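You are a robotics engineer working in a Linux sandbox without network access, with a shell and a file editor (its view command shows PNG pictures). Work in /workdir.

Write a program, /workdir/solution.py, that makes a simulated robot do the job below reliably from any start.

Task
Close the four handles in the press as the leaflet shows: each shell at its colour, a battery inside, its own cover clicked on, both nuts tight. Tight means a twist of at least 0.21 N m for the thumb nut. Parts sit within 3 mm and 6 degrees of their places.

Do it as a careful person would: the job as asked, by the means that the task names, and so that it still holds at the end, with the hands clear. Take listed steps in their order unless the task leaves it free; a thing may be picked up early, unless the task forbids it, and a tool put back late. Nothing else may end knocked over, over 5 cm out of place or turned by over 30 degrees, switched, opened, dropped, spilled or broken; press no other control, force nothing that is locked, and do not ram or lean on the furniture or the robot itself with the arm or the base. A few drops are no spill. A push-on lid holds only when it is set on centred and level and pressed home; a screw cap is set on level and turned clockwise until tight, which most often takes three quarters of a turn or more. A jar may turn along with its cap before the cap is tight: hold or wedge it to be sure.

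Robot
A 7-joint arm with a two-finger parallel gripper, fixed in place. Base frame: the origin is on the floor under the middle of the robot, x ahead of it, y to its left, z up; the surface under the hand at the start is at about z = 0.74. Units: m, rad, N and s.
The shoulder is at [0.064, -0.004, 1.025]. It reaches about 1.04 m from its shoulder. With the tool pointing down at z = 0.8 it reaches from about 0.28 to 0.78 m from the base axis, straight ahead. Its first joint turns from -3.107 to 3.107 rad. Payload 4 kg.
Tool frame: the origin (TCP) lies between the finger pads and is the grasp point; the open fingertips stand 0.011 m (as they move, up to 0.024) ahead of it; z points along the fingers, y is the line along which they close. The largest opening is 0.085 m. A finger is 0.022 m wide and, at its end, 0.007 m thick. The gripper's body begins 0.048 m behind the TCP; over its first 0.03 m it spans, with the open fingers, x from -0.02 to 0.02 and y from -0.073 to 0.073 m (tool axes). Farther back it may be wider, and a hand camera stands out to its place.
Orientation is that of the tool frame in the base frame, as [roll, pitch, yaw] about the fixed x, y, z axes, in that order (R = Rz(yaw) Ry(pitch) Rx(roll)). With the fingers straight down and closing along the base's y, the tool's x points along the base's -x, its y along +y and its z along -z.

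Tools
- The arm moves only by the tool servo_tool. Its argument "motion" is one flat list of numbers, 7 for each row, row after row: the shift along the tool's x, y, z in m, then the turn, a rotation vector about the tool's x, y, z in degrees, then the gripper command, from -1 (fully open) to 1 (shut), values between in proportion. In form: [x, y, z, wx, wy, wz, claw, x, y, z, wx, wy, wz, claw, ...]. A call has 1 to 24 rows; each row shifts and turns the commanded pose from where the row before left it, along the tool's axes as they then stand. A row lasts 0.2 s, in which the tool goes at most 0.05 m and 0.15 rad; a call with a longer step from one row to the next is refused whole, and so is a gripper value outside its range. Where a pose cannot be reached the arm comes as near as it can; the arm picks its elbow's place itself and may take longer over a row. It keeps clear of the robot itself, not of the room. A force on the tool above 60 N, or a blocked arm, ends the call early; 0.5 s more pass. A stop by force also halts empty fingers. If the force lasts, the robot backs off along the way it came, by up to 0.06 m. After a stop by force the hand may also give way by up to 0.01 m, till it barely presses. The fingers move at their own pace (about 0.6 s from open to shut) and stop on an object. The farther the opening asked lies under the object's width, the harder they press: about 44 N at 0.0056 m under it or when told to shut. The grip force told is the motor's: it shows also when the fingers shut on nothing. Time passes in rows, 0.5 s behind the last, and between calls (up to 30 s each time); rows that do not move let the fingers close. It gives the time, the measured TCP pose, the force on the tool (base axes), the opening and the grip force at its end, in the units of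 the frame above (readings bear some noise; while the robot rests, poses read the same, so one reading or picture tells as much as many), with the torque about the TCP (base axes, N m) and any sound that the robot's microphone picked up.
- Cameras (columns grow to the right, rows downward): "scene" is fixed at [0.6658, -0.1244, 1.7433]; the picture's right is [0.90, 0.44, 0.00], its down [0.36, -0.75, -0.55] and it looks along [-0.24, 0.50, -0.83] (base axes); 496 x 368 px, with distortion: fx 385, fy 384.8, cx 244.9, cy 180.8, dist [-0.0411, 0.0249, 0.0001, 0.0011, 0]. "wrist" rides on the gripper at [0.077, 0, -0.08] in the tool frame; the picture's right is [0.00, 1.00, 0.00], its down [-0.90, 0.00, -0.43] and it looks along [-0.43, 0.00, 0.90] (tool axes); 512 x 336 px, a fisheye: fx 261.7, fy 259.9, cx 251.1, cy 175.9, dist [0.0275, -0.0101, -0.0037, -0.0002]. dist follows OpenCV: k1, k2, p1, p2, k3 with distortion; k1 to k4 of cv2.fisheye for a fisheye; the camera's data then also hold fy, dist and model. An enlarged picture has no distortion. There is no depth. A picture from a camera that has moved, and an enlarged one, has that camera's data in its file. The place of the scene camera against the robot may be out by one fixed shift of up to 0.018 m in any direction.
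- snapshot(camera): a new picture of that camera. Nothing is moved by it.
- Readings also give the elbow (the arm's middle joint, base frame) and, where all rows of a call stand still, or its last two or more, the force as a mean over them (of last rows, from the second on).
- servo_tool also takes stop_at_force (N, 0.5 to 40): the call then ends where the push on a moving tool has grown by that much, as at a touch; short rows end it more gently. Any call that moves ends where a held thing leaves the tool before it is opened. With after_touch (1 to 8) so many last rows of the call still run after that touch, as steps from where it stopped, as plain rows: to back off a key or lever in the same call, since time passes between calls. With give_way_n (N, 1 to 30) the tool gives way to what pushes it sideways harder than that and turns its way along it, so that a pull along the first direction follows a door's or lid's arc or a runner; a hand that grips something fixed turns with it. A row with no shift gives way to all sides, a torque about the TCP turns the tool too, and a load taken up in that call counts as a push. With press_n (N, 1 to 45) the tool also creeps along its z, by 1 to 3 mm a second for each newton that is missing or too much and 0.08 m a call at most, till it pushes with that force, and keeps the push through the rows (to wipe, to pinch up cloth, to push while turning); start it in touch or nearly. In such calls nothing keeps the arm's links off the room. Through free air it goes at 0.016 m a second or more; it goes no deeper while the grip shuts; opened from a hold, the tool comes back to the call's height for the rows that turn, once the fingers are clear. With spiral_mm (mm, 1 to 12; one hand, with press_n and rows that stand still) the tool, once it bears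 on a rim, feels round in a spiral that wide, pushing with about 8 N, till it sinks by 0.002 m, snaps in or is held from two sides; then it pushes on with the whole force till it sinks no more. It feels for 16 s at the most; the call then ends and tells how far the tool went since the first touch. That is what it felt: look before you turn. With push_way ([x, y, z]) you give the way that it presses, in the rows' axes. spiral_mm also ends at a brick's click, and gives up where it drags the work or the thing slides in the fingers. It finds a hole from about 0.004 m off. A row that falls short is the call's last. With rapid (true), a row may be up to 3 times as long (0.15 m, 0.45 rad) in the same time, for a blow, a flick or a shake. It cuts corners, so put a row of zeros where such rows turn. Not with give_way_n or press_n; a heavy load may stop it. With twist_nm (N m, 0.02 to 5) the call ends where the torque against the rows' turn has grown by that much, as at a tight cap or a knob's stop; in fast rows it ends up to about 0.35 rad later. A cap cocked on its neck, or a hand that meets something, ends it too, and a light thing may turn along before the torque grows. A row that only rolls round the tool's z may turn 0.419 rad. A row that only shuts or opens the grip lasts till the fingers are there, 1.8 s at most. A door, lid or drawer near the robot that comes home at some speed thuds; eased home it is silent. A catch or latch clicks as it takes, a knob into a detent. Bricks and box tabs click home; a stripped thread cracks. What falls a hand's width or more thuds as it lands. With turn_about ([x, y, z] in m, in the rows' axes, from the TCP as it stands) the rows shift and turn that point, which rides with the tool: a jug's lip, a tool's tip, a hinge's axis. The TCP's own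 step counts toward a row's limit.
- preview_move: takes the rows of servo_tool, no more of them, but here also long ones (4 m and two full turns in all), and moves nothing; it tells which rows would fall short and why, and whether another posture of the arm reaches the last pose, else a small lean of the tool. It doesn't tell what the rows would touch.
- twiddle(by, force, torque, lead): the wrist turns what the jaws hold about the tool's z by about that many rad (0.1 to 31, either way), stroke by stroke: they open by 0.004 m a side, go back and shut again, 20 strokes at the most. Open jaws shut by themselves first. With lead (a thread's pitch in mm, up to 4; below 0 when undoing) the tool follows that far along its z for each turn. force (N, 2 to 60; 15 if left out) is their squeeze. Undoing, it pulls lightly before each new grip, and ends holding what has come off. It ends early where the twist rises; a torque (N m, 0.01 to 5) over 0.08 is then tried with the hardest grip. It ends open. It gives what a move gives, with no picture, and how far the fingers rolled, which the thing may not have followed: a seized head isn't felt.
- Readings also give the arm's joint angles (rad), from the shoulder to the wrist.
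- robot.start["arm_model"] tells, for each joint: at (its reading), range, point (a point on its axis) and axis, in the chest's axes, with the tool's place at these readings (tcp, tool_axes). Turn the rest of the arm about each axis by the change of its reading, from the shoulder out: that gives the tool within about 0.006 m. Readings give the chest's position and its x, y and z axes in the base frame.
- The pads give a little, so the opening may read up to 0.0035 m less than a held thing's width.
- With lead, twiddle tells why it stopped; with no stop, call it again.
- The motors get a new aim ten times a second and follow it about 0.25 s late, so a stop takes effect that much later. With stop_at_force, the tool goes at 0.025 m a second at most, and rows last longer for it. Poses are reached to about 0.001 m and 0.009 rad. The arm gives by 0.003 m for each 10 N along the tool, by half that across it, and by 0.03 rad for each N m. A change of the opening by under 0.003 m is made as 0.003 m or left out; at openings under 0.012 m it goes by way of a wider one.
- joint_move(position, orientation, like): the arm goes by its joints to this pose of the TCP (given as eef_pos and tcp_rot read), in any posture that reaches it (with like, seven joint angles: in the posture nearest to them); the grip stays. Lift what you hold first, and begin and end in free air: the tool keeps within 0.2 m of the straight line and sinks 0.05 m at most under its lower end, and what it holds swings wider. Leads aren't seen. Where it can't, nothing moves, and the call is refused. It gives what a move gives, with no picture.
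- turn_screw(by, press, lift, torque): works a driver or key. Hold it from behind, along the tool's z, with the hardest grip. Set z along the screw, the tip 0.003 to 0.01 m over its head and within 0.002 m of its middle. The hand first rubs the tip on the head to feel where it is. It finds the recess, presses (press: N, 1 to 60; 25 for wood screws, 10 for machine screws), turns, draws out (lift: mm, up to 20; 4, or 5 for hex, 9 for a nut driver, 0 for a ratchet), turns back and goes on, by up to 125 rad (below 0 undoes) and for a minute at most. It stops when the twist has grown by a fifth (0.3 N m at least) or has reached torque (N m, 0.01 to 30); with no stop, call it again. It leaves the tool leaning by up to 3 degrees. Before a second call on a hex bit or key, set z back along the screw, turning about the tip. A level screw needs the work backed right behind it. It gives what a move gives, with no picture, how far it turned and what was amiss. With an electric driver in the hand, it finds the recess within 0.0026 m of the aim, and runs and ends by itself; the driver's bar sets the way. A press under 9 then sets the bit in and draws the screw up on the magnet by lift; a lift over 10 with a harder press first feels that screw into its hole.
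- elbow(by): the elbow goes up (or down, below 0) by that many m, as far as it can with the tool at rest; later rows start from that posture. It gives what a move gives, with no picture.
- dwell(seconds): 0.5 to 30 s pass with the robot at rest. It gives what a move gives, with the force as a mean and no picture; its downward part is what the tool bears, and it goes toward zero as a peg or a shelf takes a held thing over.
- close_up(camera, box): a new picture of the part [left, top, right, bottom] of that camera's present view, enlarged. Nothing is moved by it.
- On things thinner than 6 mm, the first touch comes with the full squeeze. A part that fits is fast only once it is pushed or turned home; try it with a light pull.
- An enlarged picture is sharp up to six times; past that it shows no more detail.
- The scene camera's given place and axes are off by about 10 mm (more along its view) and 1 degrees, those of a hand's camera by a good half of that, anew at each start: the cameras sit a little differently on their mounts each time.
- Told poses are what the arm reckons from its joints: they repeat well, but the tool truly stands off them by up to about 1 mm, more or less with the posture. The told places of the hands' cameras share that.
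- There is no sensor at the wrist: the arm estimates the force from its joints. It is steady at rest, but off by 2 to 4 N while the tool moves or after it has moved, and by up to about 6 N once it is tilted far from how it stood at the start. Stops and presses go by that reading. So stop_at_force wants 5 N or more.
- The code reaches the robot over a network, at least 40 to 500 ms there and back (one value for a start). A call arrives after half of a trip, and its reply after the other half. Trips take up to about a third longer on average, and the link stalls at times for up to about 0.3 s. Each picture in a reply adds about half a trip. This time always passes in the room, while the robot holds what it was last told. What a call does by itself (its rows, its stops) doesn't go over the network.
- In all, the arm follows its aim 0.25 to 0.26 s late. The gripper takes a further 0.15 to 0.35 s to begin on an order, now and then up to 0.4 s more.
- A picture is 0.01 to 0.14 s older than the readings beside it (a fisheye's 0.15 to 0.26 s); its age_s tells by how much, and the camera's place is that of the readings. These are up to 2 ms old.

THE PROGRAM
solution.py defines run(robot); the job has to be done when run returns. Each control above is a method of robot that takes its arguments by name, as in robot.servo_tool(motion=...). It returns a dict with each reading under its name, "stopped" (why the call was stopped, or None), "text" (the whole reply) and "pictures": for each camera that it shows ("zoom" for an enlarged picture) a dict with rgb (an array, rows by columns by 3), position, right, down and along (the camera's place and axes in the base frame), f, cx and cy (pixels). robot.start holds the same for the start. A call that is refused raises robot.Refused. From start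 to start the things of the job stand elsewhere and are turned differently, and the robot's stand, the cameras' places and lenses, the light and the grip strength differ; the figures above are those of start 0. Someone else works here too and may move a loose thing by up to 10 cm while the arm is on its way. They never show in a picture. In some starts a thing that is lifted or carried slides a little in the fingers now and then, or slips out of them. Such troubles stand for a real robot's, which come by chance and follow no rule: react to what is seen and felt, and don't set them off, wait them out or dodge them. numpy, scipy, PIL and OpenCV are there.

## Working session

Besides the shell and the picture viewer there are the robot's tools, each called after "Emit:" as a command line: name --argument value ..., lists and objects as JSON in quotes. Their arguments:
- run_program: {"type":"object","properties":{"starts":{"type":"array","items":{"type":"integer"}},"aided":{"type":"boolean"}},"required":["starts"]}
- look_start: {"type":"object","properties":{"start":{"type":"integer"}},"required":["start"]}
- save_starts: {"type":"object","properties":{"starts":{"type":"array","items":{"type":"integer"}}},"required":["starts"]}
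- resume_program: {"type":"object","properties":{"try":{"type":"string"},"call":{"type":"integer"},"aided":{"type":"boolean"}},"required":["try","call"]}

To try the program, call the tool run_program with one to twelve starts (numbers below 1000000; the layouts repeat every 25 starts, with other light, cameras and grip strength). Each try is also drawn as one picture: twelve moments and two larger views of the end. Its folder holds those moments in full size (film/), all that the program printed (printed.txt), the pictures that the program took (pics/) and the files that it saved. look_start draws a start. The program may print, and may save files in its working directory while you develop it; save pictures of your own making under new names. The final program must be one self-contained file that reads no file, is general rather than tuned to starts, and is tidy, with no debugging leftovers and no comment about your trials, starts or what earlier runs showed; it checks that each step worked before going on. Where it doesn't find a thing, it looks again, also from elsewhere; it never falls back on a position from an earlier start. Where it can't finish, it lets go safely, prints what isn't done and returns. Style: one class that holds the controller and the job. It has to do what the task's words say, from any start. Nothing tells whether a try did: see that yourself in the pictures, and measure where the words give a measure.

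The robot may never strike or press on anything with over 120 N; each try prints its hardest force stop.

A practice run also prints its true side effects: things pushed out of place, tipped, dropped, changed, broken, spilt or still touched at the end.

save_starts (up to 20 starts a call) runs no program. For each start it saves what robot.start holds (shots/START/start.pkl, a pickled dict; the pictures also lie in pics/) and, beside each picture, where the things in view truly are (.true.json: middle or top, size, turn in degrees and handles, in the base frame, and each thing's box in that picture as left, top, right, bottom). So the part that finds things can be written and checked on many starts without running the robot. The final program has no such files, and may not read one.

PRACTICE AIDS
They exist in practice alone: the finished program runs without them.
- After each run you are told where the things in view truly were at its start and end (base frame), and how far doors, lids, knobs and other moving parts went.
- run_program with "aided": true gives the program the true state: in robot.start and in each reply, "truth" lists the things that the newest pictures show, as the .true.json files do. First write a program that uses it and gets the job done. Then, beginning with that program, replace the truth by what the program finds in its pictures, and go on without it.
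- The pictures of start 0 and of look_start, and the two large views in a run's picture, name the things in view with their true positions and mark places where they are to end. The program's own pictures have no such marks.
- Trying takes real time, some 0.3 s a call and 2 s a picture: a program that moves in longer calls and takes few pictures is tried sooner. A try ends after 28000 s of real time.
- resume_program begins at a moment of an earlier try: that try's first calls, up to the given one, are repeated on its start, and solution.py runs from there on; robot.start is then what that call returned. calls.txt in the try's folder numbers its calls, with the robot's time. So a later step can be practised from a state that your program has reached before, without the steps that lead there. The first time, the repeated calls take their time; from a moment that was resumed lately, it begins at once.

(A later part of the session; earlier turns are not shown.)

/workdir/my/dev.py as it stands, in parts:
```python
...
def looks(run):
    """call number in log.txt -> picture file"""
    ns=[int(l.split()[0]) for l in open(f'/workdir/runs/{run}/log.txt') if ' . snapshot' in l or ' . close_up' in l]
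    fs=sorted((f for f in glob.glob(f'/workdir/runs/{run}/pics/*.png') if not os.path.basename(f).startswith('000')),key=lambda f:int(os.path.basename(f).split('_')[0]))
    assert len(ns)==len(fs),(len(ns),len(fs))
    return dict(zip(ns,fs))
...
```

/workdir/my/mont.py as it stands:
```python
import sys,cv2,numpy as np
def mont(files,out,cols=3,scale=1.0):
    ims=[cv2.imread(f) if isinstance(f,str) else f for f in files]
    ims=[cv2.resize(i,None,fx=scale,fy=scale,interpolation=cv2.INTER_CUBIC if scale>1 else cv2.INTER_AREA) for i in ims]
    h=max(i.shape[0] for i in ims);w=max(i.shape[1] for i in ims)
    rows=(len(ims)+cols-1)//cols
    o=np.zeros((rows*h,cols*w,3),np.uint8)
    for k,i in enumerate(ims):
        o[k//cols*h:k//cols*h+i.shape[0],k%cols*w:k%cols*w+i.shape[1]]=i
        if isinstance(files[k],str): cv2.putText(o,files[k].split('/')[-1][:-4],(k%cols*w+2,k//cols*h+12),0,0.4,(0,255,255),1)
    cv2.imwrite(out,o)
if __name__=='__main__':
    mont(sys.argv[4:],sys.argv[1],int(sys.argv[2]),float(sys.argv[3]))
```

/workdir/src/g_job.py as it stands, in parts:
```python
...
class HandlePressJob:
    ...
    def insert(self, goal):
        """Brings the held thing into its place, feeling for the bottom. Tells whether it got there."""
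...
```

Emit:
run_program --starts '[25,26,27,28,29,30,31,32,33,34,35,36]'

```text
start 25: the program ran to its end; ended at 1090 s after 360 calls; force stops 0; side effects: none; picture: runs/015_start25/film.png
truly, at the start (base frame, m): pink handle shell middle [0.37, 0.768, 0.754], turned 104.0 degrees; battery pack middle [0.279, 0.455, 0.752], turned 18.0 degrees; green handle shell middle [0.215, 0.639, 0.754], turned 34.0 degrees; battery pack middle [0.332, 0.409, 0.752], turned 53.0 degrees; yellow handle shell middle [0.226, 0.834, 0.754], turned 105.0 degrees; battery pack middle [0.402, 0.368, 0.752], turned -133.0 degrees; blue handle shell middle [0.126, 0.551, 0.754], turned -88.0 degrees; battery pack middle [0.465, 0.281, 0.752], turned 61.0 degrees; clamp bar middle [0.276, 0.317, 0.748], turned -46.0 degrees; pink handle cover middle [0.58, 0.158, 0.756], turned 45.0 degrees; green handle cover middle [0.683, 0.26, 0.756], turned 45.0 degrees; yellow handle cover middle [0.527, 0.212, 0.756], turned 45.0 degrees; blue handle cover middle [0.629, 0.314, 0.756], turned 45.0 degrees; thumb nut middle [0.115, 0.748, 0.748], turned -132.0 degrees; thumb nut middle [0.88, 0.256, 0.748], turned 2.0 degrees; cover rest middle [0.606, 0.237, 0.746], turned -45.0 degrees
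truly, at the end (base frame, m): pink handle shell middle [0.38, 0.558, 0.767], turned 45.0 degrees; green handle shell middle [0.429, 0.508, 0.767], turned 45.0 degrees; yellow handle shell middle [0.48, 0.459, 0.767], turned 45.0 degrees; blue handle shell middle [0.529, 0.41, 0.767], turned 45.0 degrees; clamp bar middle [0.446, 0.476, 0.796], turned -45.0 degrees; pink handle cover middle [0.379, 0.557, 0.784], turned 45.0 degrees; green handle cover middle [0.428, 0.507, 0.784], turned 45.0 degrees; yellow handle cover middle [0.479, 0.458, 0.784], turned 45.0 degrees; blue handle cover middle [0.528, 0.409, 0.784], turned 45.0 degrees; thumb nut middle [0.558, 0.363, 0.813], turned -168.0 degrees; thumb nut middle [0.334, 0.586, 0.813], turned 28.0 degrees; cover rest middle [0.606, 0.237, 0.746], turned -45.0 degrees; leaflet middle [0.668, 0.625, 0.873], turned -38.0 degrees
Done: four handles are closed and clamped, and both nuts are tight.

start 26: the program ran to its end; ended at 640 s after 248 calls; force stops 0; side effects: none; picture: runs/015_start26/film.png
truly, at the start (base frame, m): pink handle shell middle [0.252, 0.599, 0.754], turned 29.0 degrees; battery pack middle [0.248, 0.421, 0.752], turned -26.0 degrees; green handle shell middle [0.165, 0.488, 0.754], turned -77.0 degrees; battery pack middle [0.324, 0.382, 0.752], turned 53.0 degrees; yellow handle shell middle [0.252, 0.735, 0.754], turned 62.0 degrees; battery pack middle [0.383, 0.324, 0.752], turned 47.0 degrees; blue handle shell middle [0.077, 0.662, 0.754], turned 166.0 degrees; battery pack middle [0.455, 0.217, 0.752], turned -59.0 degrees; clamp bar middle [0.19, 0.344, 0.748], turned -43.0 degrees; pink handle cover middle [0.597, 0.126, 0.756], turned 43.0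 degrees; green handle cover middle [0.702, 0.224, 0.756], turned 43.0 degrees; yellow handle cover middle [0.545, 0.182, 0.756], turned 43.0 degrees; blue handle cover middle [0.65, 0.28, 0.756], turned 43.0 degrees; thumb nut middle [0.141, 0.763, 0.748], turned -151.0 degrees; thumb nut middle [0.609, 0.008, 0.748], turned 14.0 degrees; cover rest middle [0.625, 0.204, 0.746], turned -47.0 degrees
truly, at the end (base frame, m): pink handle shell middle [0.38, 0.488, 0.767], turned 45.0 degrees; green handle shell middle [0.43, 0.438, 0.767], turned 45.0 degrees; yellow handle shell middle [0.479, 0.388, 0.767], turned 45.0 degrees; blue handle shell middle [0.528, 0.338, 0.767], turned 45.0 degrees; clamp bar middle [0.446, 0.404, 0.796], turned -45.0 degrees; pink handle cover middle [0.379, 0.487, 0.784], turned 45.0 degrees; green handle cover middle [0.429, 0.437, 0.784], turned 45.0 degrees; yellow handle cover middle [0.478, 0.387, 0.784], turned 45.0 degrees; blue handle cover middle [0.527, 0.338, 0.784], turned 45.0 degrees; thumb nut middle [0.141, 0.763, 0.748], turned -151.0 degrees; thumb nut middle [0.609, 0.008, 0.748], turned 14.0 degrees; cover rest middle [0.625, 0.204, 0.746], turned -47.0 degrees; leaflet middle [0.563, 0.629, 0.873], turned -50.0 degrees
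Stopped, as no hold was found on a bar. Not done: 1 x bar, 2 x nut

start 27: the program ran to its end; ended at 398 s after 114 calls; force stops 0; side effects: none; picture: runs/015_start27/film.png
truly, at the start (base frame, m): pink handle shell middle [0.659, 0.218, 0.754], turned 84.0 degrees; battery pack middle [0.449, -0.097, 0.752], turned 90.0 degrees; green handle shell middle [0.458, 0.271, 0.754], turned -96.0 degrees; battery pack middle [0.447, 0.095, 0.752], turned 54.0 degrees; yellow handle shell middle [0.578, 0.391, 0.754], turned 109.0 degrees; battery pack middle [0.43, 0.016, 0.752], turned -75.0 degrees; blue handle shell middle [0.371, 0.409, 0.754], turned -171.0 degrees; battery pack middle [0.383, -0.401, 0.752], turned 147.0 degrees; clamp bar middle [0.357, 0.012, 0.748], turned 97.0 degrees; pink handle cover middle [0.467, -0.306, 0.756], turned 2.0 degrees; green handle cover middle [0.611, -0.302, 0.756], turned 2.0 degrees; yellow handle cover middle [0.465, -0.23, 0.756], turned 2.0 degrees; blue handle cover middle [0.608, -0.226, 0.756], turned 2.0 degrees; thumb nut middle [0.499, 0.445, 0.748], turned 176.0 degrees; thumb nut middle [0.532, -0.425, 0.748], turned 78.0 degrees; cover rest middle [0.539, -0.266, 0.746], turned -88.0 degrees
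truly, at the end (base frame, m): pink handle shell middle [0.562, 0.124, 0.768], turned 0.0 degrees; battery pack middle [0.449, -0.097, 0.752], turned 90.0 degrees; green handle shell middle [0.563, 0.052, 0.788], turned -6.0 degrees; battery pack middle [0.447, 0.095, 0.752], turned 54.0 degrees; yellow handle shell middle [0.563, -0.015, 0.768], turned 0.0 degrees; battery pack middle [0.43, 0.016, 0.752], turned -75.0 degrees; blue handle shell middle [0.562, -0.085, 0.768], turned 0.0 degrees; battery pack middle [0.383, -0.401, 0.752], turned 147.0 degrees; clamp bar middle [0.357, 0.012, 0.748], turned 97.0 degrees; pink handle cover middle [0.467, -0.306, 0.756], turned 2.0 degrees; green handle cover middle [0.611, -0.302, 0.756], turned 2.0 degrees; yellow handle cover middle [0.465, -0.23, 0.756], turned 2.0 degrees; blue handle cover middle [0.608, -0.226, 0.756], turned 2.0 degrees; thumb nut middle [0.499, 0.445, 0.748], turned 176.0 degrees; thumb nut middle [0.532, -0.425, 0.748], turned 78.0 degrees; cover rest middle [0.539, -0.266, 0.746], turned -88.0 degrees
Stopped, as a shell was not found. Not done: 1 x shell, 4 x battery, 4 x cover, 1 x bar, 2 x nut

start 28: the program ran to its end; ended at 1105 s after 347 calls; force stops 0; side effects: none; picture: runs/015_start28/film.png
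truly, at the start (base frame, m): pink handle shell middle [0.375, 0.588, 0.754], turned -96.0 degrees; battery pack middle [0.184, 0.43, 0.752], turned -134.0 degrees; green handle shell middle [0.281, 0.484, 0.754], turned 12.0 degrees; battery pack middle [0.504, 0.286, 0.752], turned -41.0 degrees; yellow handle shell middle [0.257, 0.657, 0.754], turned 8.0 degrees; battery pack middle [0.377, 0.321, 0.752], turned -60.0 degrees; blue handle shell middle [0.126, 0.555, 0.754], turned -137.0 degrees; battery pack middle [0.545, 0.082, 0.752], turned 145.0 degrees; clamp bar middle [0.371, 0.241, 0.748], turned -42.0 degrees; pink handle cover middle [0.674, 0.12, 0.756], turned 41.0 degrees; green handle cover middle [0.782, 0.216, 0.756], turned 41.0 degrees; yellow handle cover middle [0.623, 0.178, 0.756], turned 41.0 degrees; blue handle cover middle [0.732, 0.273, 0.756], turned 41.0 degrees; thumb nut middle [0.195, 0.79, 0.748], turned 48.0 degrees; thumb nut middle [0.863, 0.131, 0.748], turned 16.0 degrees; cover rest middle [0.704, 0.198, 0.746], turned -49.0 degrees
truly, at the end (base frame, m): pink handle shell middle [0.452, 0.487, 0.767], turned 45.0 degrees; green handle shell middle [0.501, 0.437, 0.767], turned 45.0 degrees; yellow handle shell middle [0.551, 0.388, 0.767], turned 45.0 degrees; blue handle shell middle [0.6, 0.338, 0.767], turned 45.0 degrees; clamp bar middle [0.518, 0.404, 0.796], turned -45.0 degrees; pink handle cover middle [0.451, 0.486, 0.784], turned 45.0 degrees; green handle cover middle [0.5, 0.437, 0.784], turned 45.0 degrees; yellow handle cover middle [0.55, 0.387, 0.784], turned 45.0 degrees; blue handle cover middle [0.599, 0.337, 0.784], turned 45.0 degrees; thumb nut middle [0.629, 0.292, 0.813], turned 15.0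 degrees; thumb nut middle [0.405, 0.515, 0.813], turned 42.0 degrees; cover rest middle [0.704, 0.198, 0.746], turned -49.0 degrees; leaflet middle [0.726, 0.565, 0.873], turned -38.0 degrees
Done: four handles are closed and clamped, and both nuts are tight.

start 29: the program ran to its end; ended at 1073 s after 364 calls; force stops 0; side effects: none; picture: runs/015_start29/film.png
truly, at the start (base frame, m): pink handle shell middle [0.321, 0.664, 0.754], turned 29.0 degrees; battery pack middle [0.071, 0.457, 0.752], turned -75.0 degrees; green handle shell middle [0.159, 0.564, 0.754], turned 45.0 degrees; battery pack middle [0.5, 0.521, 0.752], turned -89.0 degrees; yellow handle shell middle [0.198, 0.725, 0.754], turned -91.0 degrees; battery pack middle [0.443, 0.156, 0.752], turned 69.0 degrees; blue handle shell middle [0.031, 0.686, 0.754], turned -146.0 degrees; battery pack middle [0.562, 0.014, 0.752], turned 136.0 degrees; clamp bar middle [0.277, 0.327, 0.748], turned -36.0 degrees; pink handle cover middle [0.587, 0.177, 0.756], turned 46.0 degrees; green handle cover middle [0.687, 0.281, 0.756], turned 46.0 degrees; yellow handle cover middle [0.533, 0.23, 0.756], turned 46.0 degrees; blue handle cover middle [0.633, 0.333, 0.756], turned 46.0 degrees; thumb nut middle [0.091, 0.758, 0.748], turned -131.0 degrees; thumb nut middle [0.68, 0.037, 0.748], turned 44.0 degrees
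truly, at the end (base frame, m): pink handle shell middle [0.346, 0.522, 0.767], turned 45.0 degrees; green handle shell middle [0.395, 0.472, 0.767], turned 45.0 degrees; yellow handle shell middle [0.445, 0.423, 0.767], turned 45.0 degrees; blue handle shell middle [0.494, 0.374, 0.767], turned 45.0 degrees; clamp bar middle [0.411, 0.439, 0.796], turned -45.0 degrees; pink handle cover middle [0.345, 0.521, 0.784], turned 45.0 degrees; green handle cover middle [0.394, 0.472, 0.784], turned 45.0 degrees; yellow handle cover middle [0.444, 0.422, 0.784], turned 45.0 degrees; blue handle cover middle [0.493, 0.373, 0.784], turned 45.0 degrees; thumb nut middle [0.299, 0.551, 0.813], turned -137.0 degrees; thumb nut middle [0.522, 0.328, 0.813], turned 55.0 degrees; cover rest middle [0.611, 0.256, 0.746], turned -44.0 degrees; leaflet middle [0.615, 0.632, 0.873], turned -45.0 degrees
Done: four handles are closed and clamped, and both nuts are tight.

start 30: the program ran to its end; ended at 1615 s after 388 calls; force stops 0; side effects: none; picture: runs/015_start30/film.png
truly, at the start (base frame, m): pink handle shell middle [0.332, 0.556, 0.754], turned -17.0 degrees; battery pack middle [0.289, 0.377, 0.752], turned 47.0 degrees; green handle shell middle [0.243, 0.43, 0.754], turned 30.0 degrees; battery pack middle [0.352, 0.327, 0.752], turned 44.0 degrees; yellow handle shell middle [0.184, 0.598, 0.754], turned -57.0 degrees; battery pack middle [0.417, 0.246, 0.752], turned 17.0 degrees; blue handle shell middle [0.149, 0.48, 0.754], turned 54.0 degrees; battery pack middle [0.513, 0.179, 0.752], turned 29.0 degrees; clamp bar middle [0.307, 0.237, 0.748], turned -46.0 degrees; pink handle cover middle [0.594, 0.023, 0.756], turned 43.0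 degrees; green handle cover middle [0.699, 0.122, 0.756], turned 43.0 degrees; yellow handle cover middle [0.542, 0.078, 0.756], turned 43.0 degrees; blue handle cover middle [0.646, 0.177, 0.756], turned 43.0 degrees; thumb nut middle [0.062, 0.549, 0.748], turned 76.0 degrees; thumb nut middle [0.768, 0.041, 0.748], turned -101.0 degrees; cover rest middle [0.621, 0.101, 0.746], turned -47.0 degrees
truly, at the end (base frame, m): pink handle shell middle [0.416, 0.452, 0.767], turned 45.0 degrees; green handle shell middle [0.465, 0.403, 0.767], turned 45.0 degrees; yellow handle shell middle [0.515, 0.353, 0.767], turned 45.0 degrees; blue handle shell middle [0.565, 0.303, 0.767], turned 45.0 degrees; clamp bar middle [0.481, 0.368, 0.796], turned 135.0 degrees; pink handle cover middle [0.415, 0.451, 0.784], turned 45.0 degrees; green handle cover middle [0.464, 0.402, 0.784], turned 45.0 degrees; yellow handle cover middle [0.514, 0.352, 0.784], turned 45.0 degrees; blue handle cover middle [0.564, 0.302, 0.784], turned 45.0 degrees; thumb nut middle [0.369, 0.48, 0.813], turned 176.0 degrees; thumb nut middle [0.593, 0.257, 0.813], turned -86.0 degrees; cover rest middle [0.621, 0.101, 0.746], turned -46.0 degrees; leaflet middle [0.669, 0.575, 0.873], turned -56.0 degrees
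Stopped, as a nut would not screw down. Not done:

start 31: the program ran to its end; ended at 991 s after 336 calls; force stops 0; side effects: none; picture: runs/015_start31/film.png
truly, at the start (base frame, m): pink handle shell middle [0.303, 0.492, 0.754], turned 34.0 degrees; battery pack middle [0.064, 0.606, 0.752], turned 161.0 degrees; green handle shell middle [0.251, 0.349, 0.754], turned 174.0 degrees; battery pack middle [0.332, 0.265, 0.752], turned 58.0 degrees; yellow handle shell middle [0.226, 0.629, 0.754], turned 17.0 degrees; battery pack middle [0.414, 0.212, 0.752], turned -69.0 degrees; blue handle shell middle [0.08, 0.476, 0.754], turned 60.0 degrees; battery pack middle [0.477, 0.13, 0.752], turned -36.0 degrees; clamp bar middle [0.349, 0.132, 0.748], turned -44.0 degrees; pink handle cover middle [0.603, 0.011, 0.756], turned 49.0 degrees; green handle cover middle [0.697, 0.12, 0.756], turned 49.0 degrees; yellow handle cover middle [0.546, 0.06, 0.756], turned 49.0 degrees; blue handle cover middle [0.639, 0.169, 0.756], turned 49.0 degrees; thumb nut middle [0.315, 0.686, 0.748], turned -178.0 degrees; thumb nut middle [0.805, 0.03, 0.748], turned -57.0 degrees
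truly, at the end (base frame, m): pink handle shell middle [0.381, 0.416, 0.767], turned 45.0 degrees; green handle shell middle [0.431, 0.367, 0.767], turned 45.0 degrees; yellow handle shell middle [0.48, 0.317, 0.767], turned 45.0 degrees; blue handle shell middle [0.529, 0.268, 0.767], turned 45.0 degrees; clamp bar middle [0.447, 0.333, 0.796], turned -45.0 degrees; pink handle cover middle [0.38, 0.415, 0.784], turned 45.0 degrees; green handle cover middle [0.43, 0.366, 0.784], turned 45.0 degrees; yellow handle cover middle [0.479, 0.316, 0.784], turned 45.0 degrees; blue handle cover middle [0.529, 0.267, 0.784], turned 45.0 degrees; thumb nut middle [0.334, 0.445, 0.813], turned 178.0 degrees; thumb nut middle [0.558, 0.222, 0.813], turned -40.0 degrees; cover rest middle [0.622, 0.091, 0.746], turned -41.0 degrees; leaflet middle [0.586, 0.536, 0.873], turned -34.0 degrees
Done: four handles are closed and clamped, and both nuts are tight.

start 32: the program ran to its end; ended at 1099 s after 332 calls; force stops 0; side effects: none; picture: runs/015_start32/film.png
truly, at the start (base frame, m): pink handle shell middle [0.224, 0.624, 0.754], turned -142.0 degrees; battery pack middle [0.158, 0.438, 0.752], turned 46.0 degrees; green handle shell middle [0.117, 0.535, 0.754], turned -18.0 degrees; battery pack middle [0.257, 0.358, 0.752], turned -12.0 degrees; yellow handle shell middle [0.134, 0.776, 0.754], turned -155.0 degrees; battery pack middle [0.356, 0.266, 0.752], turned -118.0 degrees; blue handle shell middle [0.007, 0.579, 0.754], turned 58.0 degrees; battery pack middle [0.356, 0.096, 0.752], turned 48.0 degrees; clamp bar middle [0.184, 0.313, 0.748], turned -40.0 degrees; pink handle cover middle [0.497, 0.114, 0.756], turned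 49.0 degrees; green handle cover middle [0.591, 0.223, 0.756], turned 49.0 degrees; yellow handle cover middle [0.439, 0.164, 0.756], turned 49.0 degrees; blue handle cover middle [0.534, 0.273, 0.756], turned 49.0 degrees; thumb nut middle [0.071, 0.678, 0.748], turned 55.0 degrees; thumb nut middle [0.605, 0.076, 0.748], turned 12.0 degrees
truly, at the end (base frame, m): pink handle shell middle [0.275, 0.522, 0.767], turned 45.0 degrees; green handle shell middle [0.324, 0.473, 0.767], turned 45.0 degrees; yellow handle shell middle [0.373, 0.424, 0.767], turned 45.0 degrees; blue handle shell middle [0.423, 0.374, 0.767], turned 45.0 degrees; clamp bar middle [0.34, 0.439, 0.796], turned -45.0 degrees; pink handle cover middle [0.274, 0.521, 0.784], turned 45.0 degrees; green handle cover middle [0.323, 0.472, 0.784], turned 45.0 degrees; yellow handle cover middle [0.373, 0.423, 0.784], turned 45.0 degrees; blue handle cover middle [0.422, 0.373, 0.784], turned 45.0 degrees; thumb nut middle [0.452, 0.328, 0.813], turned 138.0 degrees; thumb nut middle [0.228, 0.551, 0.813], turned 49.0 degrees; cover rest middle [0.516, 0.195, 0.746], turned -41.0 degrees; leaflet middle [0.512, 0.589, 0.873], turned -45.0 degrees
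Done: four handles are closed and clamped, and both nuts are tight.

start 33: the program ran to its end; ended at 1086 s after 347 calls; force stops 0; side effects: none; picture: runs/015_start33/film.png
truly, at the start (base frame, m): pink handle shell middle [0.261, 0.629, 0.754], turned 135.0 degrees; battery pack middle [0.296, 0.408, 0.752], turned 56.0 degrees; green handle shell middle [0.231, 0.501, 0.754], turned 110.0 degrees; battery pack middle [0.357, 0.348, 0.752], turned -146.0 degrees; yellow handle shell middle [0.239, 0.758, 0.754], turned 145.0 degrees; battery pack middle [0.414, 0.281, 0.752], turned 101.0 degrees; blue handle shell middle [0.101, 0.529, 0.754], turned 46.0 degrees; battery pack middle [0.677, 0.055, 0.752], turned 100.0 degrees; clamp bar middle [0.28, 0.274, 0.748], turned -50.0 degrees; pink handle cover middle [0.54, 0.097, 0.756], turned 38.0 degrees; green handle cover middle [0.654, 0.185, 0.756], turned 38.0 degrees; yellow handle cover middle [0.494, 0.157, 0.756], turned 38.0 degrees; blue handle cover middle [0.608, 0.245, 0.756], turned 38.0 degrees; thumb nut middle [0.098, 0.647, 0.748], turned 177.0 degrees; thumb nut middle [0.822, 0.154, 0.748], turned 60.0 degrees; cover rest middle [0.575, 0.172, 0.746], turned -52.0 degrees
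truly, at the end (base frame, m): pink handle shell middle [0.381, 0.487, 0.767], turned 45.0 degrees; green handle shell middle [0.43, 0.437, 0.767], turned 45.0 degrees; yellow handle shell middle [0.48, 0.388, 0.767], turned 45.0 degrees; blue handle shell middle [0.529, 0.339, 0.767], turned 45.0 degrees; clamp bar middle [0.446, 0.405, 0.796], turned -45.0 degrees; pink handle cover middle [0.38, 0.486, 0.784], turned 45.0 degrees; green handle cover middle [0.429, 0.436, 0.784], turned 45.0 degrees; yellow handle cover middle [0.479, 0.387, 0.784], turned 45.0 degrees; blue handle cover middle [0.528, 0.338, 0.784], turned 45.0 degrees; thumb nut middle [0.558, 0.292, 0.813], turned 94.0 degrees; thumb nut middle [0.334, 0.516, 0.813], turned 104.0 degrees; cover rest middle [0.575, 0.172, 0.746], turned -52.0 degrees; leaflet middle [0.602, 0.624, 0.873], turned -36.0 degrees
Done: four handles are closed and clamped, and both nuts are tight.

start 34: the program ran to its end; ended at 1157 s after 363 calls; force stops 0; side effects: none; picture: runs/015_start34/film.png
truly, at the start (base frame, m): pink handle shell middle [0.222, 0.621, 0.754], turned -135.0 degrees; battery pack middle [0.211, 0.466, 0.752], turned 46.0 degrees; green handle shell middle [0.118, 0.563, 0.754], turned 107.0 degrees; battery pack middle [0.265, 0.396, 0.752], turned 38.0 degrees; yellow handle shell middle [0.262, 0.822, 0.754], turned -155.0 degrees; battery pack middle [0.492, 0.532, 0.752], turned 131.0 degrees; blue handle shell middle [0.074, 0.697, 0.754], turned 28.0 degrees; battery pack middle [0.338, 0.329, 0.752], turned -41.0 degrees; clamp bar middle [0.267, 0.291, 0.748], turned -44.0 degrees; pink handle cover middle [0.524, 0.207, 0.756], turned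 43.0 degrees; green handle cover middle [0.629, 0.305, 0.756], turned 43.0 degrees; yellow handle cover middle [0.472, 0.262, 0.756], turned 43.0 degrees; blue handle cover middle [0.577, 0.361, 0.756], turned 43.0 degrees; thumb nut middle [0.16, 0.86, 0.748], turned 15.0 degrees; thumb nut middle [0.721, 0.225, 0.748], turned -148.0 degrees
truly, at the end (base frame, m): pink handle shell middle [0.309, 0.557, 0.767], turned 45.0 degrees; green handle shell middle [0.359, 0.508, 0.767], turned 45.0 degrees; yellow handle shell middle [0.409, 0.459, 0.767], turned 45.0 degrees; blue handle shell middle [0.457, 0.408, 0.767], turned 45.0 degrees; clamp bar middle [0.375, 0.475, 0.796], turned -45.0 degrees; pink handle cover middle [0.308, 0.556, 0.784], turned 45.0 degrees; green handle cover middle [0.359, 0.508, 0.784], turned 45.0 degrees; yellow handle cover middle [0.408, 0.458, 0.784], turned 45.0 degrees; blue handle cover middle [0.457, 0.407, 0.784], turned 45.0 degrees; thumb nut middle [0.264, 0.586, 0.813], turned -6.0 degrees; thumb nut middle [0.487, 0.363, 0.813], turned -139.0 degrees; cover rest middle [0.551, 0.285, 0.746], turned -47.0 degrees; leaflet middle [0.595, 0.661, 0.873], turned -53.0 degrees
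Done: four handles are closed and clamped, and both nuts are tight.

start 35: the program ran to its end; ended at 903 s after 332 calls; force stops 0; side effects: none; picture: runs/015_start35/film.png
truly, at the start (base frame, m): pink handle shell middle [0.374, 0.608, 0.754], turned 48.0 degrees; battery pack middle [0.208, 0.642, 0.752], turned 13.0 degrees; green handle shell middle [0.276, 0.486, 0.754], turned -95.0 degrees; battery pack middle [0.354, 0.388, 0.752], turned 15.0 degrees; yellow handle shell middle [0.415, 0.715, 0.754], turned -60.0 degrees; battery pack middle [0.434, 0.324, 0.752], turned -104.0 degrees; blue handle shell middle [0.117, 0.567, 0.754], turned 114.0 degrees; battery pack middle [0.522, 0.224, 0.752], turned -98.0 degrees; clamp bar middle [0.348, 0.264, 0.748], turned 130.0 degrees; pink handle cover middle [0.663, 0.086, 0.756], turned 45.0 degrees; green handle cover middle [0.765, 0.188, 0.756], turned 45.0 degrees; yellow handle cover middle [0.609, 0.14, 0.756], turned 45.0 degrees; blue handle cover middle [0.711, 0.241, 0.756], turned 45.0 degrees; thumb nut middle [0.224, 0.77, 0.748], turned 148.0 degrees; thumb nut middle [0.681, -0.023, 0.748], turned -37.0 degrees
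truly, at the end (base frame, m): pink handle shell middle [0.451, 0.487, 0.767], turned 45.0 degrees; green handle shell middle [0.501, 0.437, 0.767], turned 45.0 degrees; yellow handle shell middle [0.551, 0.388, 0.767], turned 45.0 degrees; blue handle shell middle [0.6, 0.339, 0.767], turned 45.0 degrees; clamp bar middle [0.517, 0.404, 0.796], turned 135.0 degrees; pink handle cover middle [0.45, 0.486, 0.784], turned 45.0 degrees; green handle cover middle [0.5, 0.436, 0.784], turned 45.0 degrees; yellow handle cover middle [0.55, 0.387, 0.784], turned 45.0 degrees; blue handle cover middle [0.599, 0.338, 0.784], turned 45.0 degrees; thumb nut middle [0.274, 0.697, 0.756], turned 152.0 degrees; thumb nut middle [0.629, 0.292, 0.813], turned -14.0 degrees; cover rest middle [0.688, 0.165, 0.746], turned -45.0 degrees; leaflet middle [0.698, 0.59, 0.873], turned -46.0 degrees
Stopped, as a nut was not found. Not done: 1 x nut

start 36: the program ran to its end; ended at 604 s after 291 calls; force stops 0; side effects: none; picture: runs/015_start36/film.png
truly, at the start (base frame, m): pink handle shell middle [0.325, 0.623, 0.754], turned -150.0 degrees; battery pack middle [0.279, 0.383, 0.752], turned 57.0 degrees; green handle shell middle [0.144, 0.491, 0.754], turned -103.0 degrees; battery pack middle [0.33, 0.33, 0.752], turned 54.0 degrees; yellow handle shell middle [0.218, 0.671, 0.754], turned 32.0 degrees; battery pack middle [0.366, 0.26, 0.752], turned 75.0 degrees; blue handle shell middle [0.032, 0.621, 0.754], turned 110.0 degrees; battery pack middle [0.486, 0.202, 0.752], turned 3.0 degrees; clamp bar middle [0.292, 0.244, 0.748], turned -45.0 degrees; pink handle cover middle [0.627, 0.088, 0.756], turned 44.0 degrees; green handle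 cover middle [0.731, 0.187, 0.756], turned 44.0 degrees; yellow handle cover middle [0.575, 0.143, 0.756], turned 44.0 degrees; blue handle cover middle [0.679, 0.242, 0.756], turned 44.0 degrees; thumb nut middle [0.073, 0.696, 0.748], turned -52.0 degrees; thumb nut middle [0.713, 0.033, 0.748], turned 94.0 degrees; cover rest middle [0.654, 0.166, 0.746], turned -46.0 degrees
truly, at the end (base frame, m): pink handle shell middle [0.381, 0.487, 0.767], turned 45.0 degrees; green handle shell middle [0.43, 0.438, 0.767], turned 45.0 degrees; yellow handle shell middle [0.48, 0.388, 0.767], turned 45.0 degrees; blue handle shell middle [0.53, 0.338, 0.767], turned 45.0 degrees; clamp bar middle [0.446, 0.404, 0.796], turned -45.0 degrees; pink handle cover middle [0.38, 0.486, 0.784], turned 45.0 degrees; green handle cover middle [0.43, 0.437, 0.784], turned 45.0 degrees; yellow handle cover middle [0.479, 0.387, 0.784], turned 45.0 degrees; blue handle cover middle [0.529, 0.338, 0.784], turned 45.0 degrees; thumb nut middle [0.073, 0.696, 0.748], turned -52.0 degrees; thumb nut middle [0.713, 0.033, 0.748], turned 94.0 degrees; cover rest middle [0.654, 0.166, 0.746], turned -46.0 degrees; leaflet middle [0.685, 0.535, 0.873], turned -34.0 degrees
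Stopped, as a bar was not found. Not done: 1 x bar, 2 x nut
```

```bash
cd /workdir; for r in runs/015_start*; do echo "== $r"; grep -n "left the tool\|NOT HOLD\|sits False\|insert False\|take None\|click False\|thud\|Trace\|REFUSED\|spiral" $r/log.txt | sed 's/^[0-9]*://; s/  */ /g; s/q3=.*q7=[-0-9.]*//' | cut -c1-150 | head -9; done
```

```text
== runs/015_start25
 286 656.0 < sits False (0.1s)
 327 897.3 < sits False (0.1s)
== runs/015_start26
 32 132.2 < take None (14.0s)
 247 635.0 < sits False (0.1s)
== runs/015_start27
 45 152.6 . servo 16 [-1.3 34.3 80.7 0.2 0.1 -0.2] w=31.9 F=[-1. 1.7 0.9]  stopped=stopped in row 16: the held thing left the tool; the commanded pose
 49 157.1 ! NOT HOLDING
 49 157.1 < insert False (8.3s)
== runs/015_start28
 26 89.6 < take None (13.5s)
 273 667.0 < sits False (0.1s)
 314 911.5 < sits False (0.1s)
== runs/015_start29
 272 562.8 . servo 3 {'press_n': 10, 'spiral_mm': 4} [-4. -2.9 60.5 -0.1 -0.6 89.1] w=21.9 F=[-3. 1.1 9.2]  the tool went since the first touch=[0.001
 290 660.0 < sits False (0.2s)
 331 888.4 < sits False (0.1s)
== runs/015_start30
 39 125.6 < take None (13.8s)
 248 584.7 < sits False (0.2s)
 263 678.4 < sits False (0.1s)
 298 862.8 < sits False (0.2s)
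== runs/015_start31
 262 581.9 < sits False (0.1s)
 303 812.7 < sits False (0.1s)
== runs/015_start32
 269 674.5 < sits False (0.2s)
 299 912.8 < sits False (0.1s)
== runs/015_start33
 93 242.8 . servo 15 [-59.6 4.3 94.4 0.2 -0.1 5.5] w=14.0 F=[0. 0.7 0.7]  stopped=stopped in row 7: the held thing left the tool; the commanded pose i
 97 247.7 ! NOT HOLDING
 97 247.7 < insert False (6.0s)
 272 659.0 < sits False (0.1s)
 314 895.3 < sits False (0.1s)
== runs/015_start34
 289 721.6 < sits False (0.1s)
 330 963.5 < sits False (0.1s)
== runs/015_start35
 231 556.6 < take None (3.8s)
 263 685.6 < sits False (0.2s)
 295 841.6 . servo 4 [ 10.1 372.9 47.3 0. 0.3 25.1] w=0.0 F=[ 0.9 -1.7 0.1]  stopped=stopped in row 4: the held thing left the tool; the commanded pos
 299 846.7 ! NOT HOLDING
 299 846.7 < take None (0.5s)
== runs/015_start36
 132 306.5 . servo 15 [ -84.4 -107.9 86.7 -0.7 -0. -29.1] w=13.9 F=[ 0.2 0.4 -0.2]  stopped=stopped in row 5: the held thing left the tool; the comman
 136 311.5 ! NOT HOLDING
 136 311.5 < insert False (6.5s)
 254 528.9 < sits False (0.1s)
 258 535.8 < take None (3.5s)
```

```bash
cd /workdir; grep -h "inspect bar" runs/01[015]_start*/log.txt | cut -c14-110; grep -h "inspect nut" runs/015_start30/log.txt | cut -c1-110; grep -h "twidd" runs/015_start30/log.txt | sed 's/  */ /g' | cut -c1-260 | head -12;  python3 my/mont.py /tmp/m.png 3 0.8 runs/015_start26/o_247_seat.jpg runs/015_start36/o_254_seat.jpg runs/015_start30/o_248_seat.jpg $(ls runs/015_start30/o_*seat.jpg | tail -3)
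```

```text
   inspect bar [ 0.  -0.1 -1.   0.   0.   0.1] share=1.00 shown=0.60 (0.1s)
   inspect bar [-0.  -0.6 -1.3 -0.  -0.3  0. ] share=1.00 shown=0.58 (0.1s)
   inspect bar [ 0.   0.  -1.1  0.  -0.4  0.2] share=1.00 shown=0.61 (0.1s)
   inspect bar [ 0.  -0.6 -3.8  0.  -0.5  0.2] share=1.00 shown=0.62 (0.1s)
   inspect bar [ 0.   0.3 -4.5  0.  -0.7 -0.2] share=1.00 shown=0.59 (0.1s)
   inspect bar [-0.  -0.8 -0.9  0.   0.1 -0. ] share=1.00 shown=0.63 (0.1s)
   inspect bar [ 0.   0.4 -3.5 -0.  -0.3 -0.2] share=1.00 shown=0.55 (0.1s)
   inspect bar [ 0.  -0.7 -1.2 -0.  -0.3  0.1] share=1.00 shown=0.58 (0.1s)
   inspect bar [ 0.   0.2 -2.2 -0.   0.4 -0.1] share=1.00 shown=0.65 (0.1s)
   inspect bar [ 0.  -0.1 -1.4 -0.  -0.6  0.1] share=1.00 shown=0.58 (0.1s)
   inspect bar [-0.  -0.8 -3.3 -0.  -0.2  0.1] share=0.99 shown=0.65 (0.1s)
   inspect bar [-0.   0.1 -0.9  0.  -0.2  0.1] share=1.00 shown=0.58 (0.1s)
   inspect bar [ 0.  -0.  -1.6  0.   0.5 -0.2] share=1.00 shown=0.60 (0.1s)
   inspect bar [-0.   0.2 -4.1 -0.  -0.2  0.2] share=1.00 shown=0.63 (0.1s)
 248  584.7       inspect nut None share=0.12 shown=1.00 (0.2s)
 263  678.4       inspect nut [-0.5  0.2  3.5  0.   0.  -0. ] share=1.00 shown=1.00 (0.1s)
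 270  757.3       inspect nut [-0.   0.2  1.2  0.   0.  -0. ] share=1.00 shown=1.00 (0.1s)
 277  801.5       inspect nut [ 0.   0.2  0.   0.   0.  -0. ] share=1.00 shown=1.00 (0.1s)
 298  862.8       inspect nut None share=0.00 shown=1.00 (0.2s)
 333  984.4       inspect nut [ 0.3 -0.1  0.1  0.   0.  -0. ] share=0.78 shown=1.00 (0.2s)
 340 1063.6       inspect nut [-0.4  0.3 -0.6  0.   0.  -0. ] share=0.78 shown=1.00 (0.2s)
 347 1141.6       inspect nut [ 0.2 -0.  -1.   0.   0.  -0. ] share=0.78 shown=1.00 (0.2s)
 354 1219.9       inspect nut [ 0.   0.  -0.9  0.   0.  -0. ] share=0.65 shown=1.00 (0.2s)
 361 1298.2       inspect nut [-0.5  0.  -0.6  0.   0.  -0. ] share=0.78 shown=1.00 (0.2s)
 368 1377.7       inspect nut [ 0.1 -0.1  0.4  0.   0.  -0. ] share=0.78 shown=1.00 (0.2s)
 375 1457.2       inspect nut [ 0.3 -0.1  0.   0.   0.  -0. ] share=0.78 shown=1.00 (0.2s)
 382 1536.3       inspect nut [-0.4  0.6 -0.5  0.   0.  -0. ] share=0.78 shown=1.00 (0.2s)
 244 575.2 . twidd {'by': 31, 'force': 15, 'torque': 0.32, 'lead': 1.25} [ -5.3 -156.8 84.5 -0.3 0.9 -24.9] w=0.0 F=[-0.2 -0.5 0.4] q3=0.05 q7=-0.07 stopped=the grip shut on nothing fingers rolled=3.316 strokes=2
 259 668.5 . twidd {'by': 31, 'force': 15, 'torque': 0.32, 'lead': 1.25} [ -3.8 -158.4 82.9 -1. -0.6 155.2] w=47.2 F=[ 0.3 -1.1 -0.6] q3=0.68 q7=-2.84 fingers rolled=15.882 strokes=6
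 266 747.6 . twidd {'by': 31, 'force': 15, 'torque': 0.32, 'lead': 1.25} [ -4.1 -158.1 78.8 0.5 -0.1 153.8] w=47.5 F=[ 0.4 -0.5 -0.6] q3=0.69 q7=-2.88 fingers rolled=15.882 strokes=6
 273 792.0 . twidd {'by': 31, 'force': 15, 'torque': 0.32, 'lead': 1.25} [ -3.6 -158.1 77.8 0.3 0.1 -117.3] w=47.2 F=[ 0.3 -0.5 0.8] q3=0.33 q7=-1.51 stopped=the twist at the wrist rose to the torque asked for fingers rolled=5.777 strokes=4
 294 853.7 . twidd {'by': 31, 'force': 15, 'torque': 0.32, 'lead': 1.25} [ -5.6 158.2 83.7 0.2 -0.7 5.1] w=0.0 F=[0. 0.2 0.6] q3=-0.12 q7=-0.19 stopped=the grip shut on nothing fingers rolled=3.316 strokes=2
 329 974.7 . twidd {'by': 31, 'force': 15, 'torque': 0.32, 'lead': 1.25} [ -4.2 157.4 83.1 0.3 1.1 -175.7] w=47.2 F=[ 0.9 1.3 -0.5] q3=0.64 q7=-2.89 fingers rolled=15.882 strokes=6
 336 1053.9 . twidd {'by': 31, 'force': 15, 'torque': 0.32, 'lead': 1.25} [ -4. 158.4 78.1 0.2 0.3 -175.2] w=47.2 F=[ 1. -0.9 0. ] q3=0.62 q7=-2.90 fingers rolled=15.882 strokes=6
 343 1132.0 . twidd {'by': 31, 'force': 15, 'torque': 0.32, 'lead': 1.25} [ -2.8 158.1 78.1 0.1 0.4 -175.2] w=47.5 F=[-0.3 -0.1 -0.7] q3=0.61 q7=-2.90 fingers rolled=15.882 strokes=6
 350 1210.2 . twidd {'by': 31, 'force': 15, 'torque': 0.32, 'lead': 1.25} [ -3.1 158.2 77.5 0.5 0.1 -175.6] w=47.2 F=[0.8 0. 1.5] q3=0.62 q7=-2.91 fingers rolled=15.882 strokes=6
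 357 1288.5 . twidd {'by': 31, 'force': 15, 'torque': 0.32, 'lead': 1.25} [ -3.9 158.1 77.3 -0.3 0.2 -175.2] w=47.2 F=[ 0.9 -3. 0.7] q3=0.61 q7=-2.89 fingers rolled=15.882 strokes=6
 364 1368.0 . twidd {'by': 31, 'force': 15, 'torque': 0.32, 'lead': 1.25} [ -3.7 157.6 77.5 -0.1 0.4 -175.6] w=47.5 F=[ 1.4 -0.4 0.8] q3=0.61 q7=-2.90 fingers rolled=15.882 strokes=6
 371 1447.5 . twidd {'by': 31, 'force': 15, 'torque': 0.32, 'lead': 1.25} [ -3.8 156.9 78. -0. 0.6 -174.8] w=47.5 F=[ 0.8 -0.3 0.3] q3=0.61 q7=-2.89 fingers rolled=15.882 strokes=6[ WARN:0@0.026] global loadsave.cpp:275 findDecoder imread_('runs/015_start30/o_248_seat.jpg'): can't open/read file: check file path/integrity
Traceback (most recent call last):
  File "/workdir/my/mont.py", line 13, in <module>
    mont(sys.argv[4:],sys.argv[1],int(sys.argv[2]),float(sys.argv[3]))
    ~~~~^^^^^^^^^^^^^^^^^^^^^^^^^^^^^^^^^^^^^^^^^^^^^^^^^^^^^^^^^^^^^^
  File "/workdir/my/mont.py", line 4, in mont
    ims=[cv2.resize(i,None,fx=scale,fy=scale,interpolation=cv2.INTER_CUBIC if scale>1 else cv2.INTER_AREA) for i in ims]
         ~~~~~~~~~~^^^^^^^^^^^^^^^^^^^^^^^^^^^^^^^^^^^^^^^^^^^^^^^^^^^^^^^^^^^^^^^^^^^^^^^^^^^^^^^^^^^^^^^
cv2.error: OpenCV(4.12.0) /io/opencv/modules/imgproc/src/resize.cpp:4208: error: (-215:Assertion failed) !ssize.empty() in function 'resize'
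```

View /tmp/m.png

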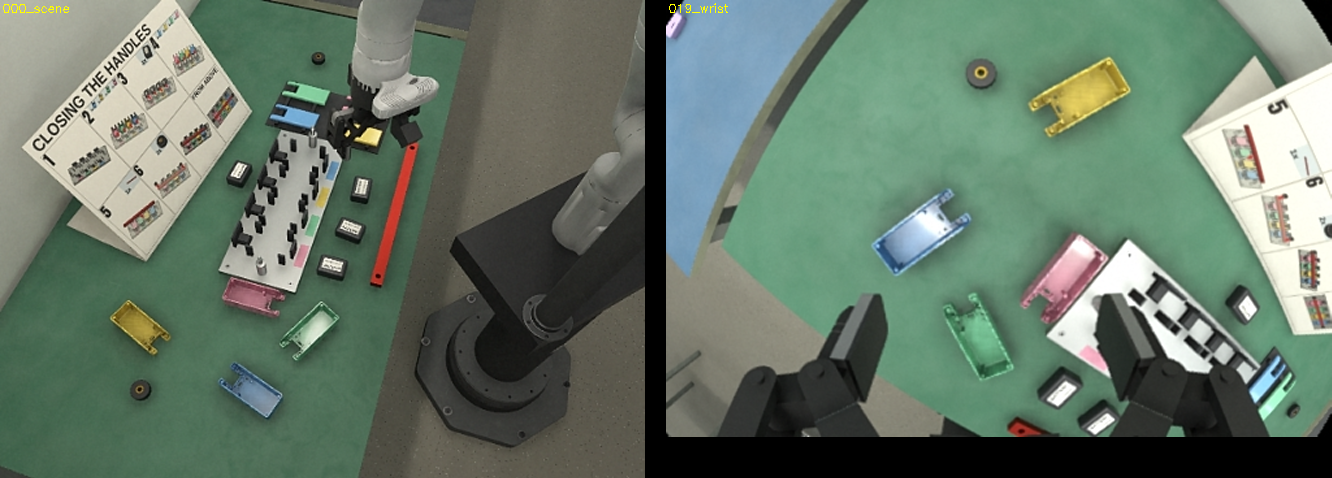

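```bash
cd /workdir; my/lg 015_start30 239 244; echo; my/lg 015_start30 255 258;echo; my/lg 015_start30 289 293; grep -h -B3 "twidd" runs/01[015]_start*/log.txt | grep "stop_at_force': 7" | sed 's/  */ /g; s/stopped=.*/TOUCH/; s/.*} //; s/q3=.*q7=[-0-9.]*//'; python3 - <<'E'
import sys; sys.path.insert(0,'my')
from dev import *
r='015_start30';lk=looks(r)
mont([f'runs/{r}/o_241_hand.jpg' if os.path.exists(f'runs/{r}/o_241_hand.jpg') else sorted(glob.glob(f'runs/{r}/o_2[34]*_hand.jpg'))[-1],lk[248],lk[298],f'runs/{r}/o_333_seat.jpg',f'runs/{r}/o_382_seat.jpg',f'runs/015_start26/o_247_seat.jpg'],'/tmp/m.png',3,0.8)
E
```

```text
 239 545.5 . servo 24 [-33.2 -51.5 86. 0.3 0.2 -3.7] w=30.8 F=[-1.4 0.4 -0.5] q3=0.01 q7=0.12
 240 547.8 . servo 8 [ -2.2 -157.8 94.6 0.1 0.2 -15. ] w=30.8 F=[-1. -1.4 0.4] q3=0.06 q7=0.11
 241 547.8 in_hand True change [-0.1 0.6 0.1 0.9 -0. -0. ] vs plan [-0.1 0.1 -0. 0.9 -0. -0. ] share=1.00 shown=1.00 (0.0s)
 241 547.8 press_shift [-0.2 0. 0.5 0. 0. 0. ]
 242 550.5 . servo 4 [ -3.9 -158.7 89. 0.2 0.8 -15. ] w=30.8 F=[-0.5 -1.7 -0.1] q3=0.05 q7=0.11
 243 551.8 . servo 2 {'stop_at_force': 7} [ -3.2 -158.2 84.5 0.2 0.8 -15. ] w=30.8 F=[ 2.8 -0.3 -2.7] q3=0.05 q7=0.11 TOUCH
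 243 551.8 < insert True (0.2s)
 244 575.2 . twidd {'by': 31, 'force': 15, 'torque': 0.32, 'lead': 1.25} [ -5.3 -156.8 84.5 -0.3 0.9 -24.9] w=0.0 F=[-0.2 -0.5 0.4] q3=0.05 q7=-0.07 stopped=the grip shut on nothing fingers 

 255 599.5 . servo 17 [ -3.5 -157.2 95.8 -0.1 -0.1 -14.7] w=31.1 F=[ 0.5 0.3 -1.4] q3=-0.01 q7=0.07
 256 599.5 in_hand True change [ 0.6 -0.1 0.2 -0. -0.9 -0. ] vs plan [ 0.2 -0.1 0.7 -0. -0.9 -0. ] share=1.00 shown=1.00 (0.0s)
 256 599.5 press_shift [-0.1 -0.3 0.6 0. 0. 0. ]
 257 601.6 . servo 5 [ -3.9 -158.1 87.9 0. 0.5 -14.7] w=31.1 F=[ 0.1 -0.5 0.8] q3=-0.01 q7=0.07
 258 602.8 . servo 2 {'stop_at_force': 7} [ -3.2 -158.1 84.2 0. 0.4 -14.7] w=31.1 F=[-1.7 -0.7 5.4] q3=-0.01 q7=0.08
 258 602.8 < insert True (0.2s)

 289 821.6 . servo 4 [-221.7 -172.4 48.3 -0.1 0.1 -29.9] w=31.1 F=[-0.3 -0.1 -0.4] q3=0.06 q7=0.09
 289 821.6 > insert [ -4. 158. 58.7 0. 0. -0. ]
 290 826.8 . servo 22 [ -4.7 158.7 95.7 0. 0.3 15. ] w=31.1 F=[ 0.3 -1.4 -1.1] q3=-0.13 q7=-0.03
 291 826.8 in_hand True change [-0.1 0.1 0.1 -0.4 1. -0. ] vs plan [ 0.2 0.2 0.2 -0.4 1. -0. ] share=0.72 shown=1.00 (0.1s)
 291 826.8 press_shift [-0.1 -0.1 0.4 0. 0. -0. ]
 292 829.1 . servo 5 [ -5.5 158.3 88.5 0.1 -0.8 15.1] w=31.1 F=[ 0.3 -1.2 0.2] q3=-0.13 q7=-0.03
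 293 830.5 . servo 2 {'stop_at_force': 7} [ -5.7 158.1 86. 0.1 -0.7 15.1] w=31.1 F=[ 0.1 -0.7 1.1] q3=-0.13 q7=-0.03 TOUCH
 293 830.5 < insert True (0.3s)
[ -3.3 -158.1 84.2 0.1 -0.3 -15. ] w=31.2 F=[ 0.5 -2.3 1.2] q3=0.19 joints allow a turn about the tool's z of=[3.491, -3.665]
[ -2.1 -158.2 84.2 -0.1 -0.5 -14.8] w=32.0 F=[ 11.5 9.4 -23.2] q3=-0.01 joints allow a turn about the tool's z of=[3.491, -3.665] stops so far=1, the hardest at 74 N
[ -1.8 -158.3 81.2 -0.2 -0.6 -15.1] w=32.0 F=[ 16.3 10.9 -24.3] q3=-0.00 joints allow a turn about the tool's z of=[3.491, -3.665] stops so far=1, the hardest at 74 N
[ -4.4 -157.5 81.2 -0. -2.7 -14.7] w=31.7 F=[ 0.5 0.3 -2.3] q3=-0.01 TOUCH
[ -4.4 158.3 84.2 -0.2 -0.1 14.9] w=30.7 F=[-0.3 -0.8 2.9] q3=-0.11 joints allow a turn about the tool's z of=[3.316, -3.491] stops so far=2, the hardest at 74 N
[ -3.5 -158.3 84.9 -0.2 -1. -15.1] w=31.2 F=[ 1.1 -0.7 0.7] q3=0.23 TOUCH
[ -6.3 157.2 80.8 -0.1 0.4 15.1] w=30.8 F=[ 0.7 -0.5 1. ] q3=0.14 TOUCH
[ -4.3 -158.2 85.5 0. 1.1 -14.8] w=31.3 F=[ 0.3 -0.6 5.2] 
[ -3.3 158.1 85.8 0. 1.2 15.1] w=31.3 F=[0.4 0.5 5.6] 
[ -3.7 -158.6 80.6 -0.2 0.4 -15.1] w=31.9 F=[0.4 1.6 1.9] 
[ -2.8 -158. 84.6 0.1 1. -0. ] w=31.6 F=[ 0.9 1.3 -1. ]  TOUCH
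[ -3.6 158.3 84.7 -0.2 0.9 29.9] w=31.9 F=[ 1.9 -3. 4.8] 
[ -4.7 -157.3 85.2 -0.1 0.3 -15.1] w=31.5 F=[-0.7 0.2 4.3] 
[ -4.5 157.7 84.9 -0.3 0.9 14.8] w=30.8 F=[ 0.1 -0.6 -0.2]  TOUCH
[ -3.5 -158.8 84.8 0.1 0.8 -15. ] w=32.0 F=[-1.9 0.1 2.5] 
[ -3.3 157.5 84.7 0.2 1. 14.9] w=32.0 F=[-3.7 1.5 3.9] 
[ -3.6 -157.9 83.8 0.1 0.2 -15.1] w=30.8 F=[-0.4 0.1 3. ] 
[ -3.7 158.4 85.3 0. 0.7 14.8] w=32.0 F=[-0.1 -1.1 -0.5]  TOUCH
[ -3.2 -158.2 84.5 0.2 0.8 -15. ] w=30.8 F=[ 2.8 -0.3 -2.7]  TOUCH
[ -3.2 -158.1 84.2 0. 0.4 -14.7] w=31.1 F=[-1.7 -0.7 5.4] 
[ -5.7 158.1 86. 0.1 -0.7 15.1] w=31.1 F=[ 0.1 -0.7 1.1]  TOUCH
[ -3.2 158.3 81.3 0.1 -1.3 15. ] w=31.7 F=[ 0.8 -1.2 0.6] 
[ -4.5 -158.1 84.1 0.3 1.6 -14.9] w=32.0 F=[-0.3 0.9 5.6] 
[ -3.9 158. 84.6 0. 0.8 15. ] w=30.8 F=[-2.2 0.4 6.9] 
[ -4.1 -158.1 84.8 -0.2 0.9 -0.2] w=31.7 F=[ 0.2 2.7 -0.6]  TOUCH
[ -3.8 157.7 85.2 0.3 1.3 30.1] w=32.0 F=[1.6 0.8 5.4] 
[ -2.6 -158.1 84.7 -0.3 1.5 -15. ] w=32.0 F=[0.2 0. 4.7] 
[ -4. 158.3 84.7 -0.2 2.1 15. ] w=32.0 F=[-0.4 0.7 5.4] 
[ -3.5 -158.2 84.7 0.2 0.4 0.2] w=30.7 F=[ 0.2 -0.4 -1.6]  TOUCH
[ -4.4 157.7 85.9 -0. 1.6 29.9] w=30.7 F=[ 1.6 -0.1 2.7] 
[ -3.6 -158. 82.9 0.2 1.2 -14.8] w=31.5 F=[-0.2 -0.9 4.8] 
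```

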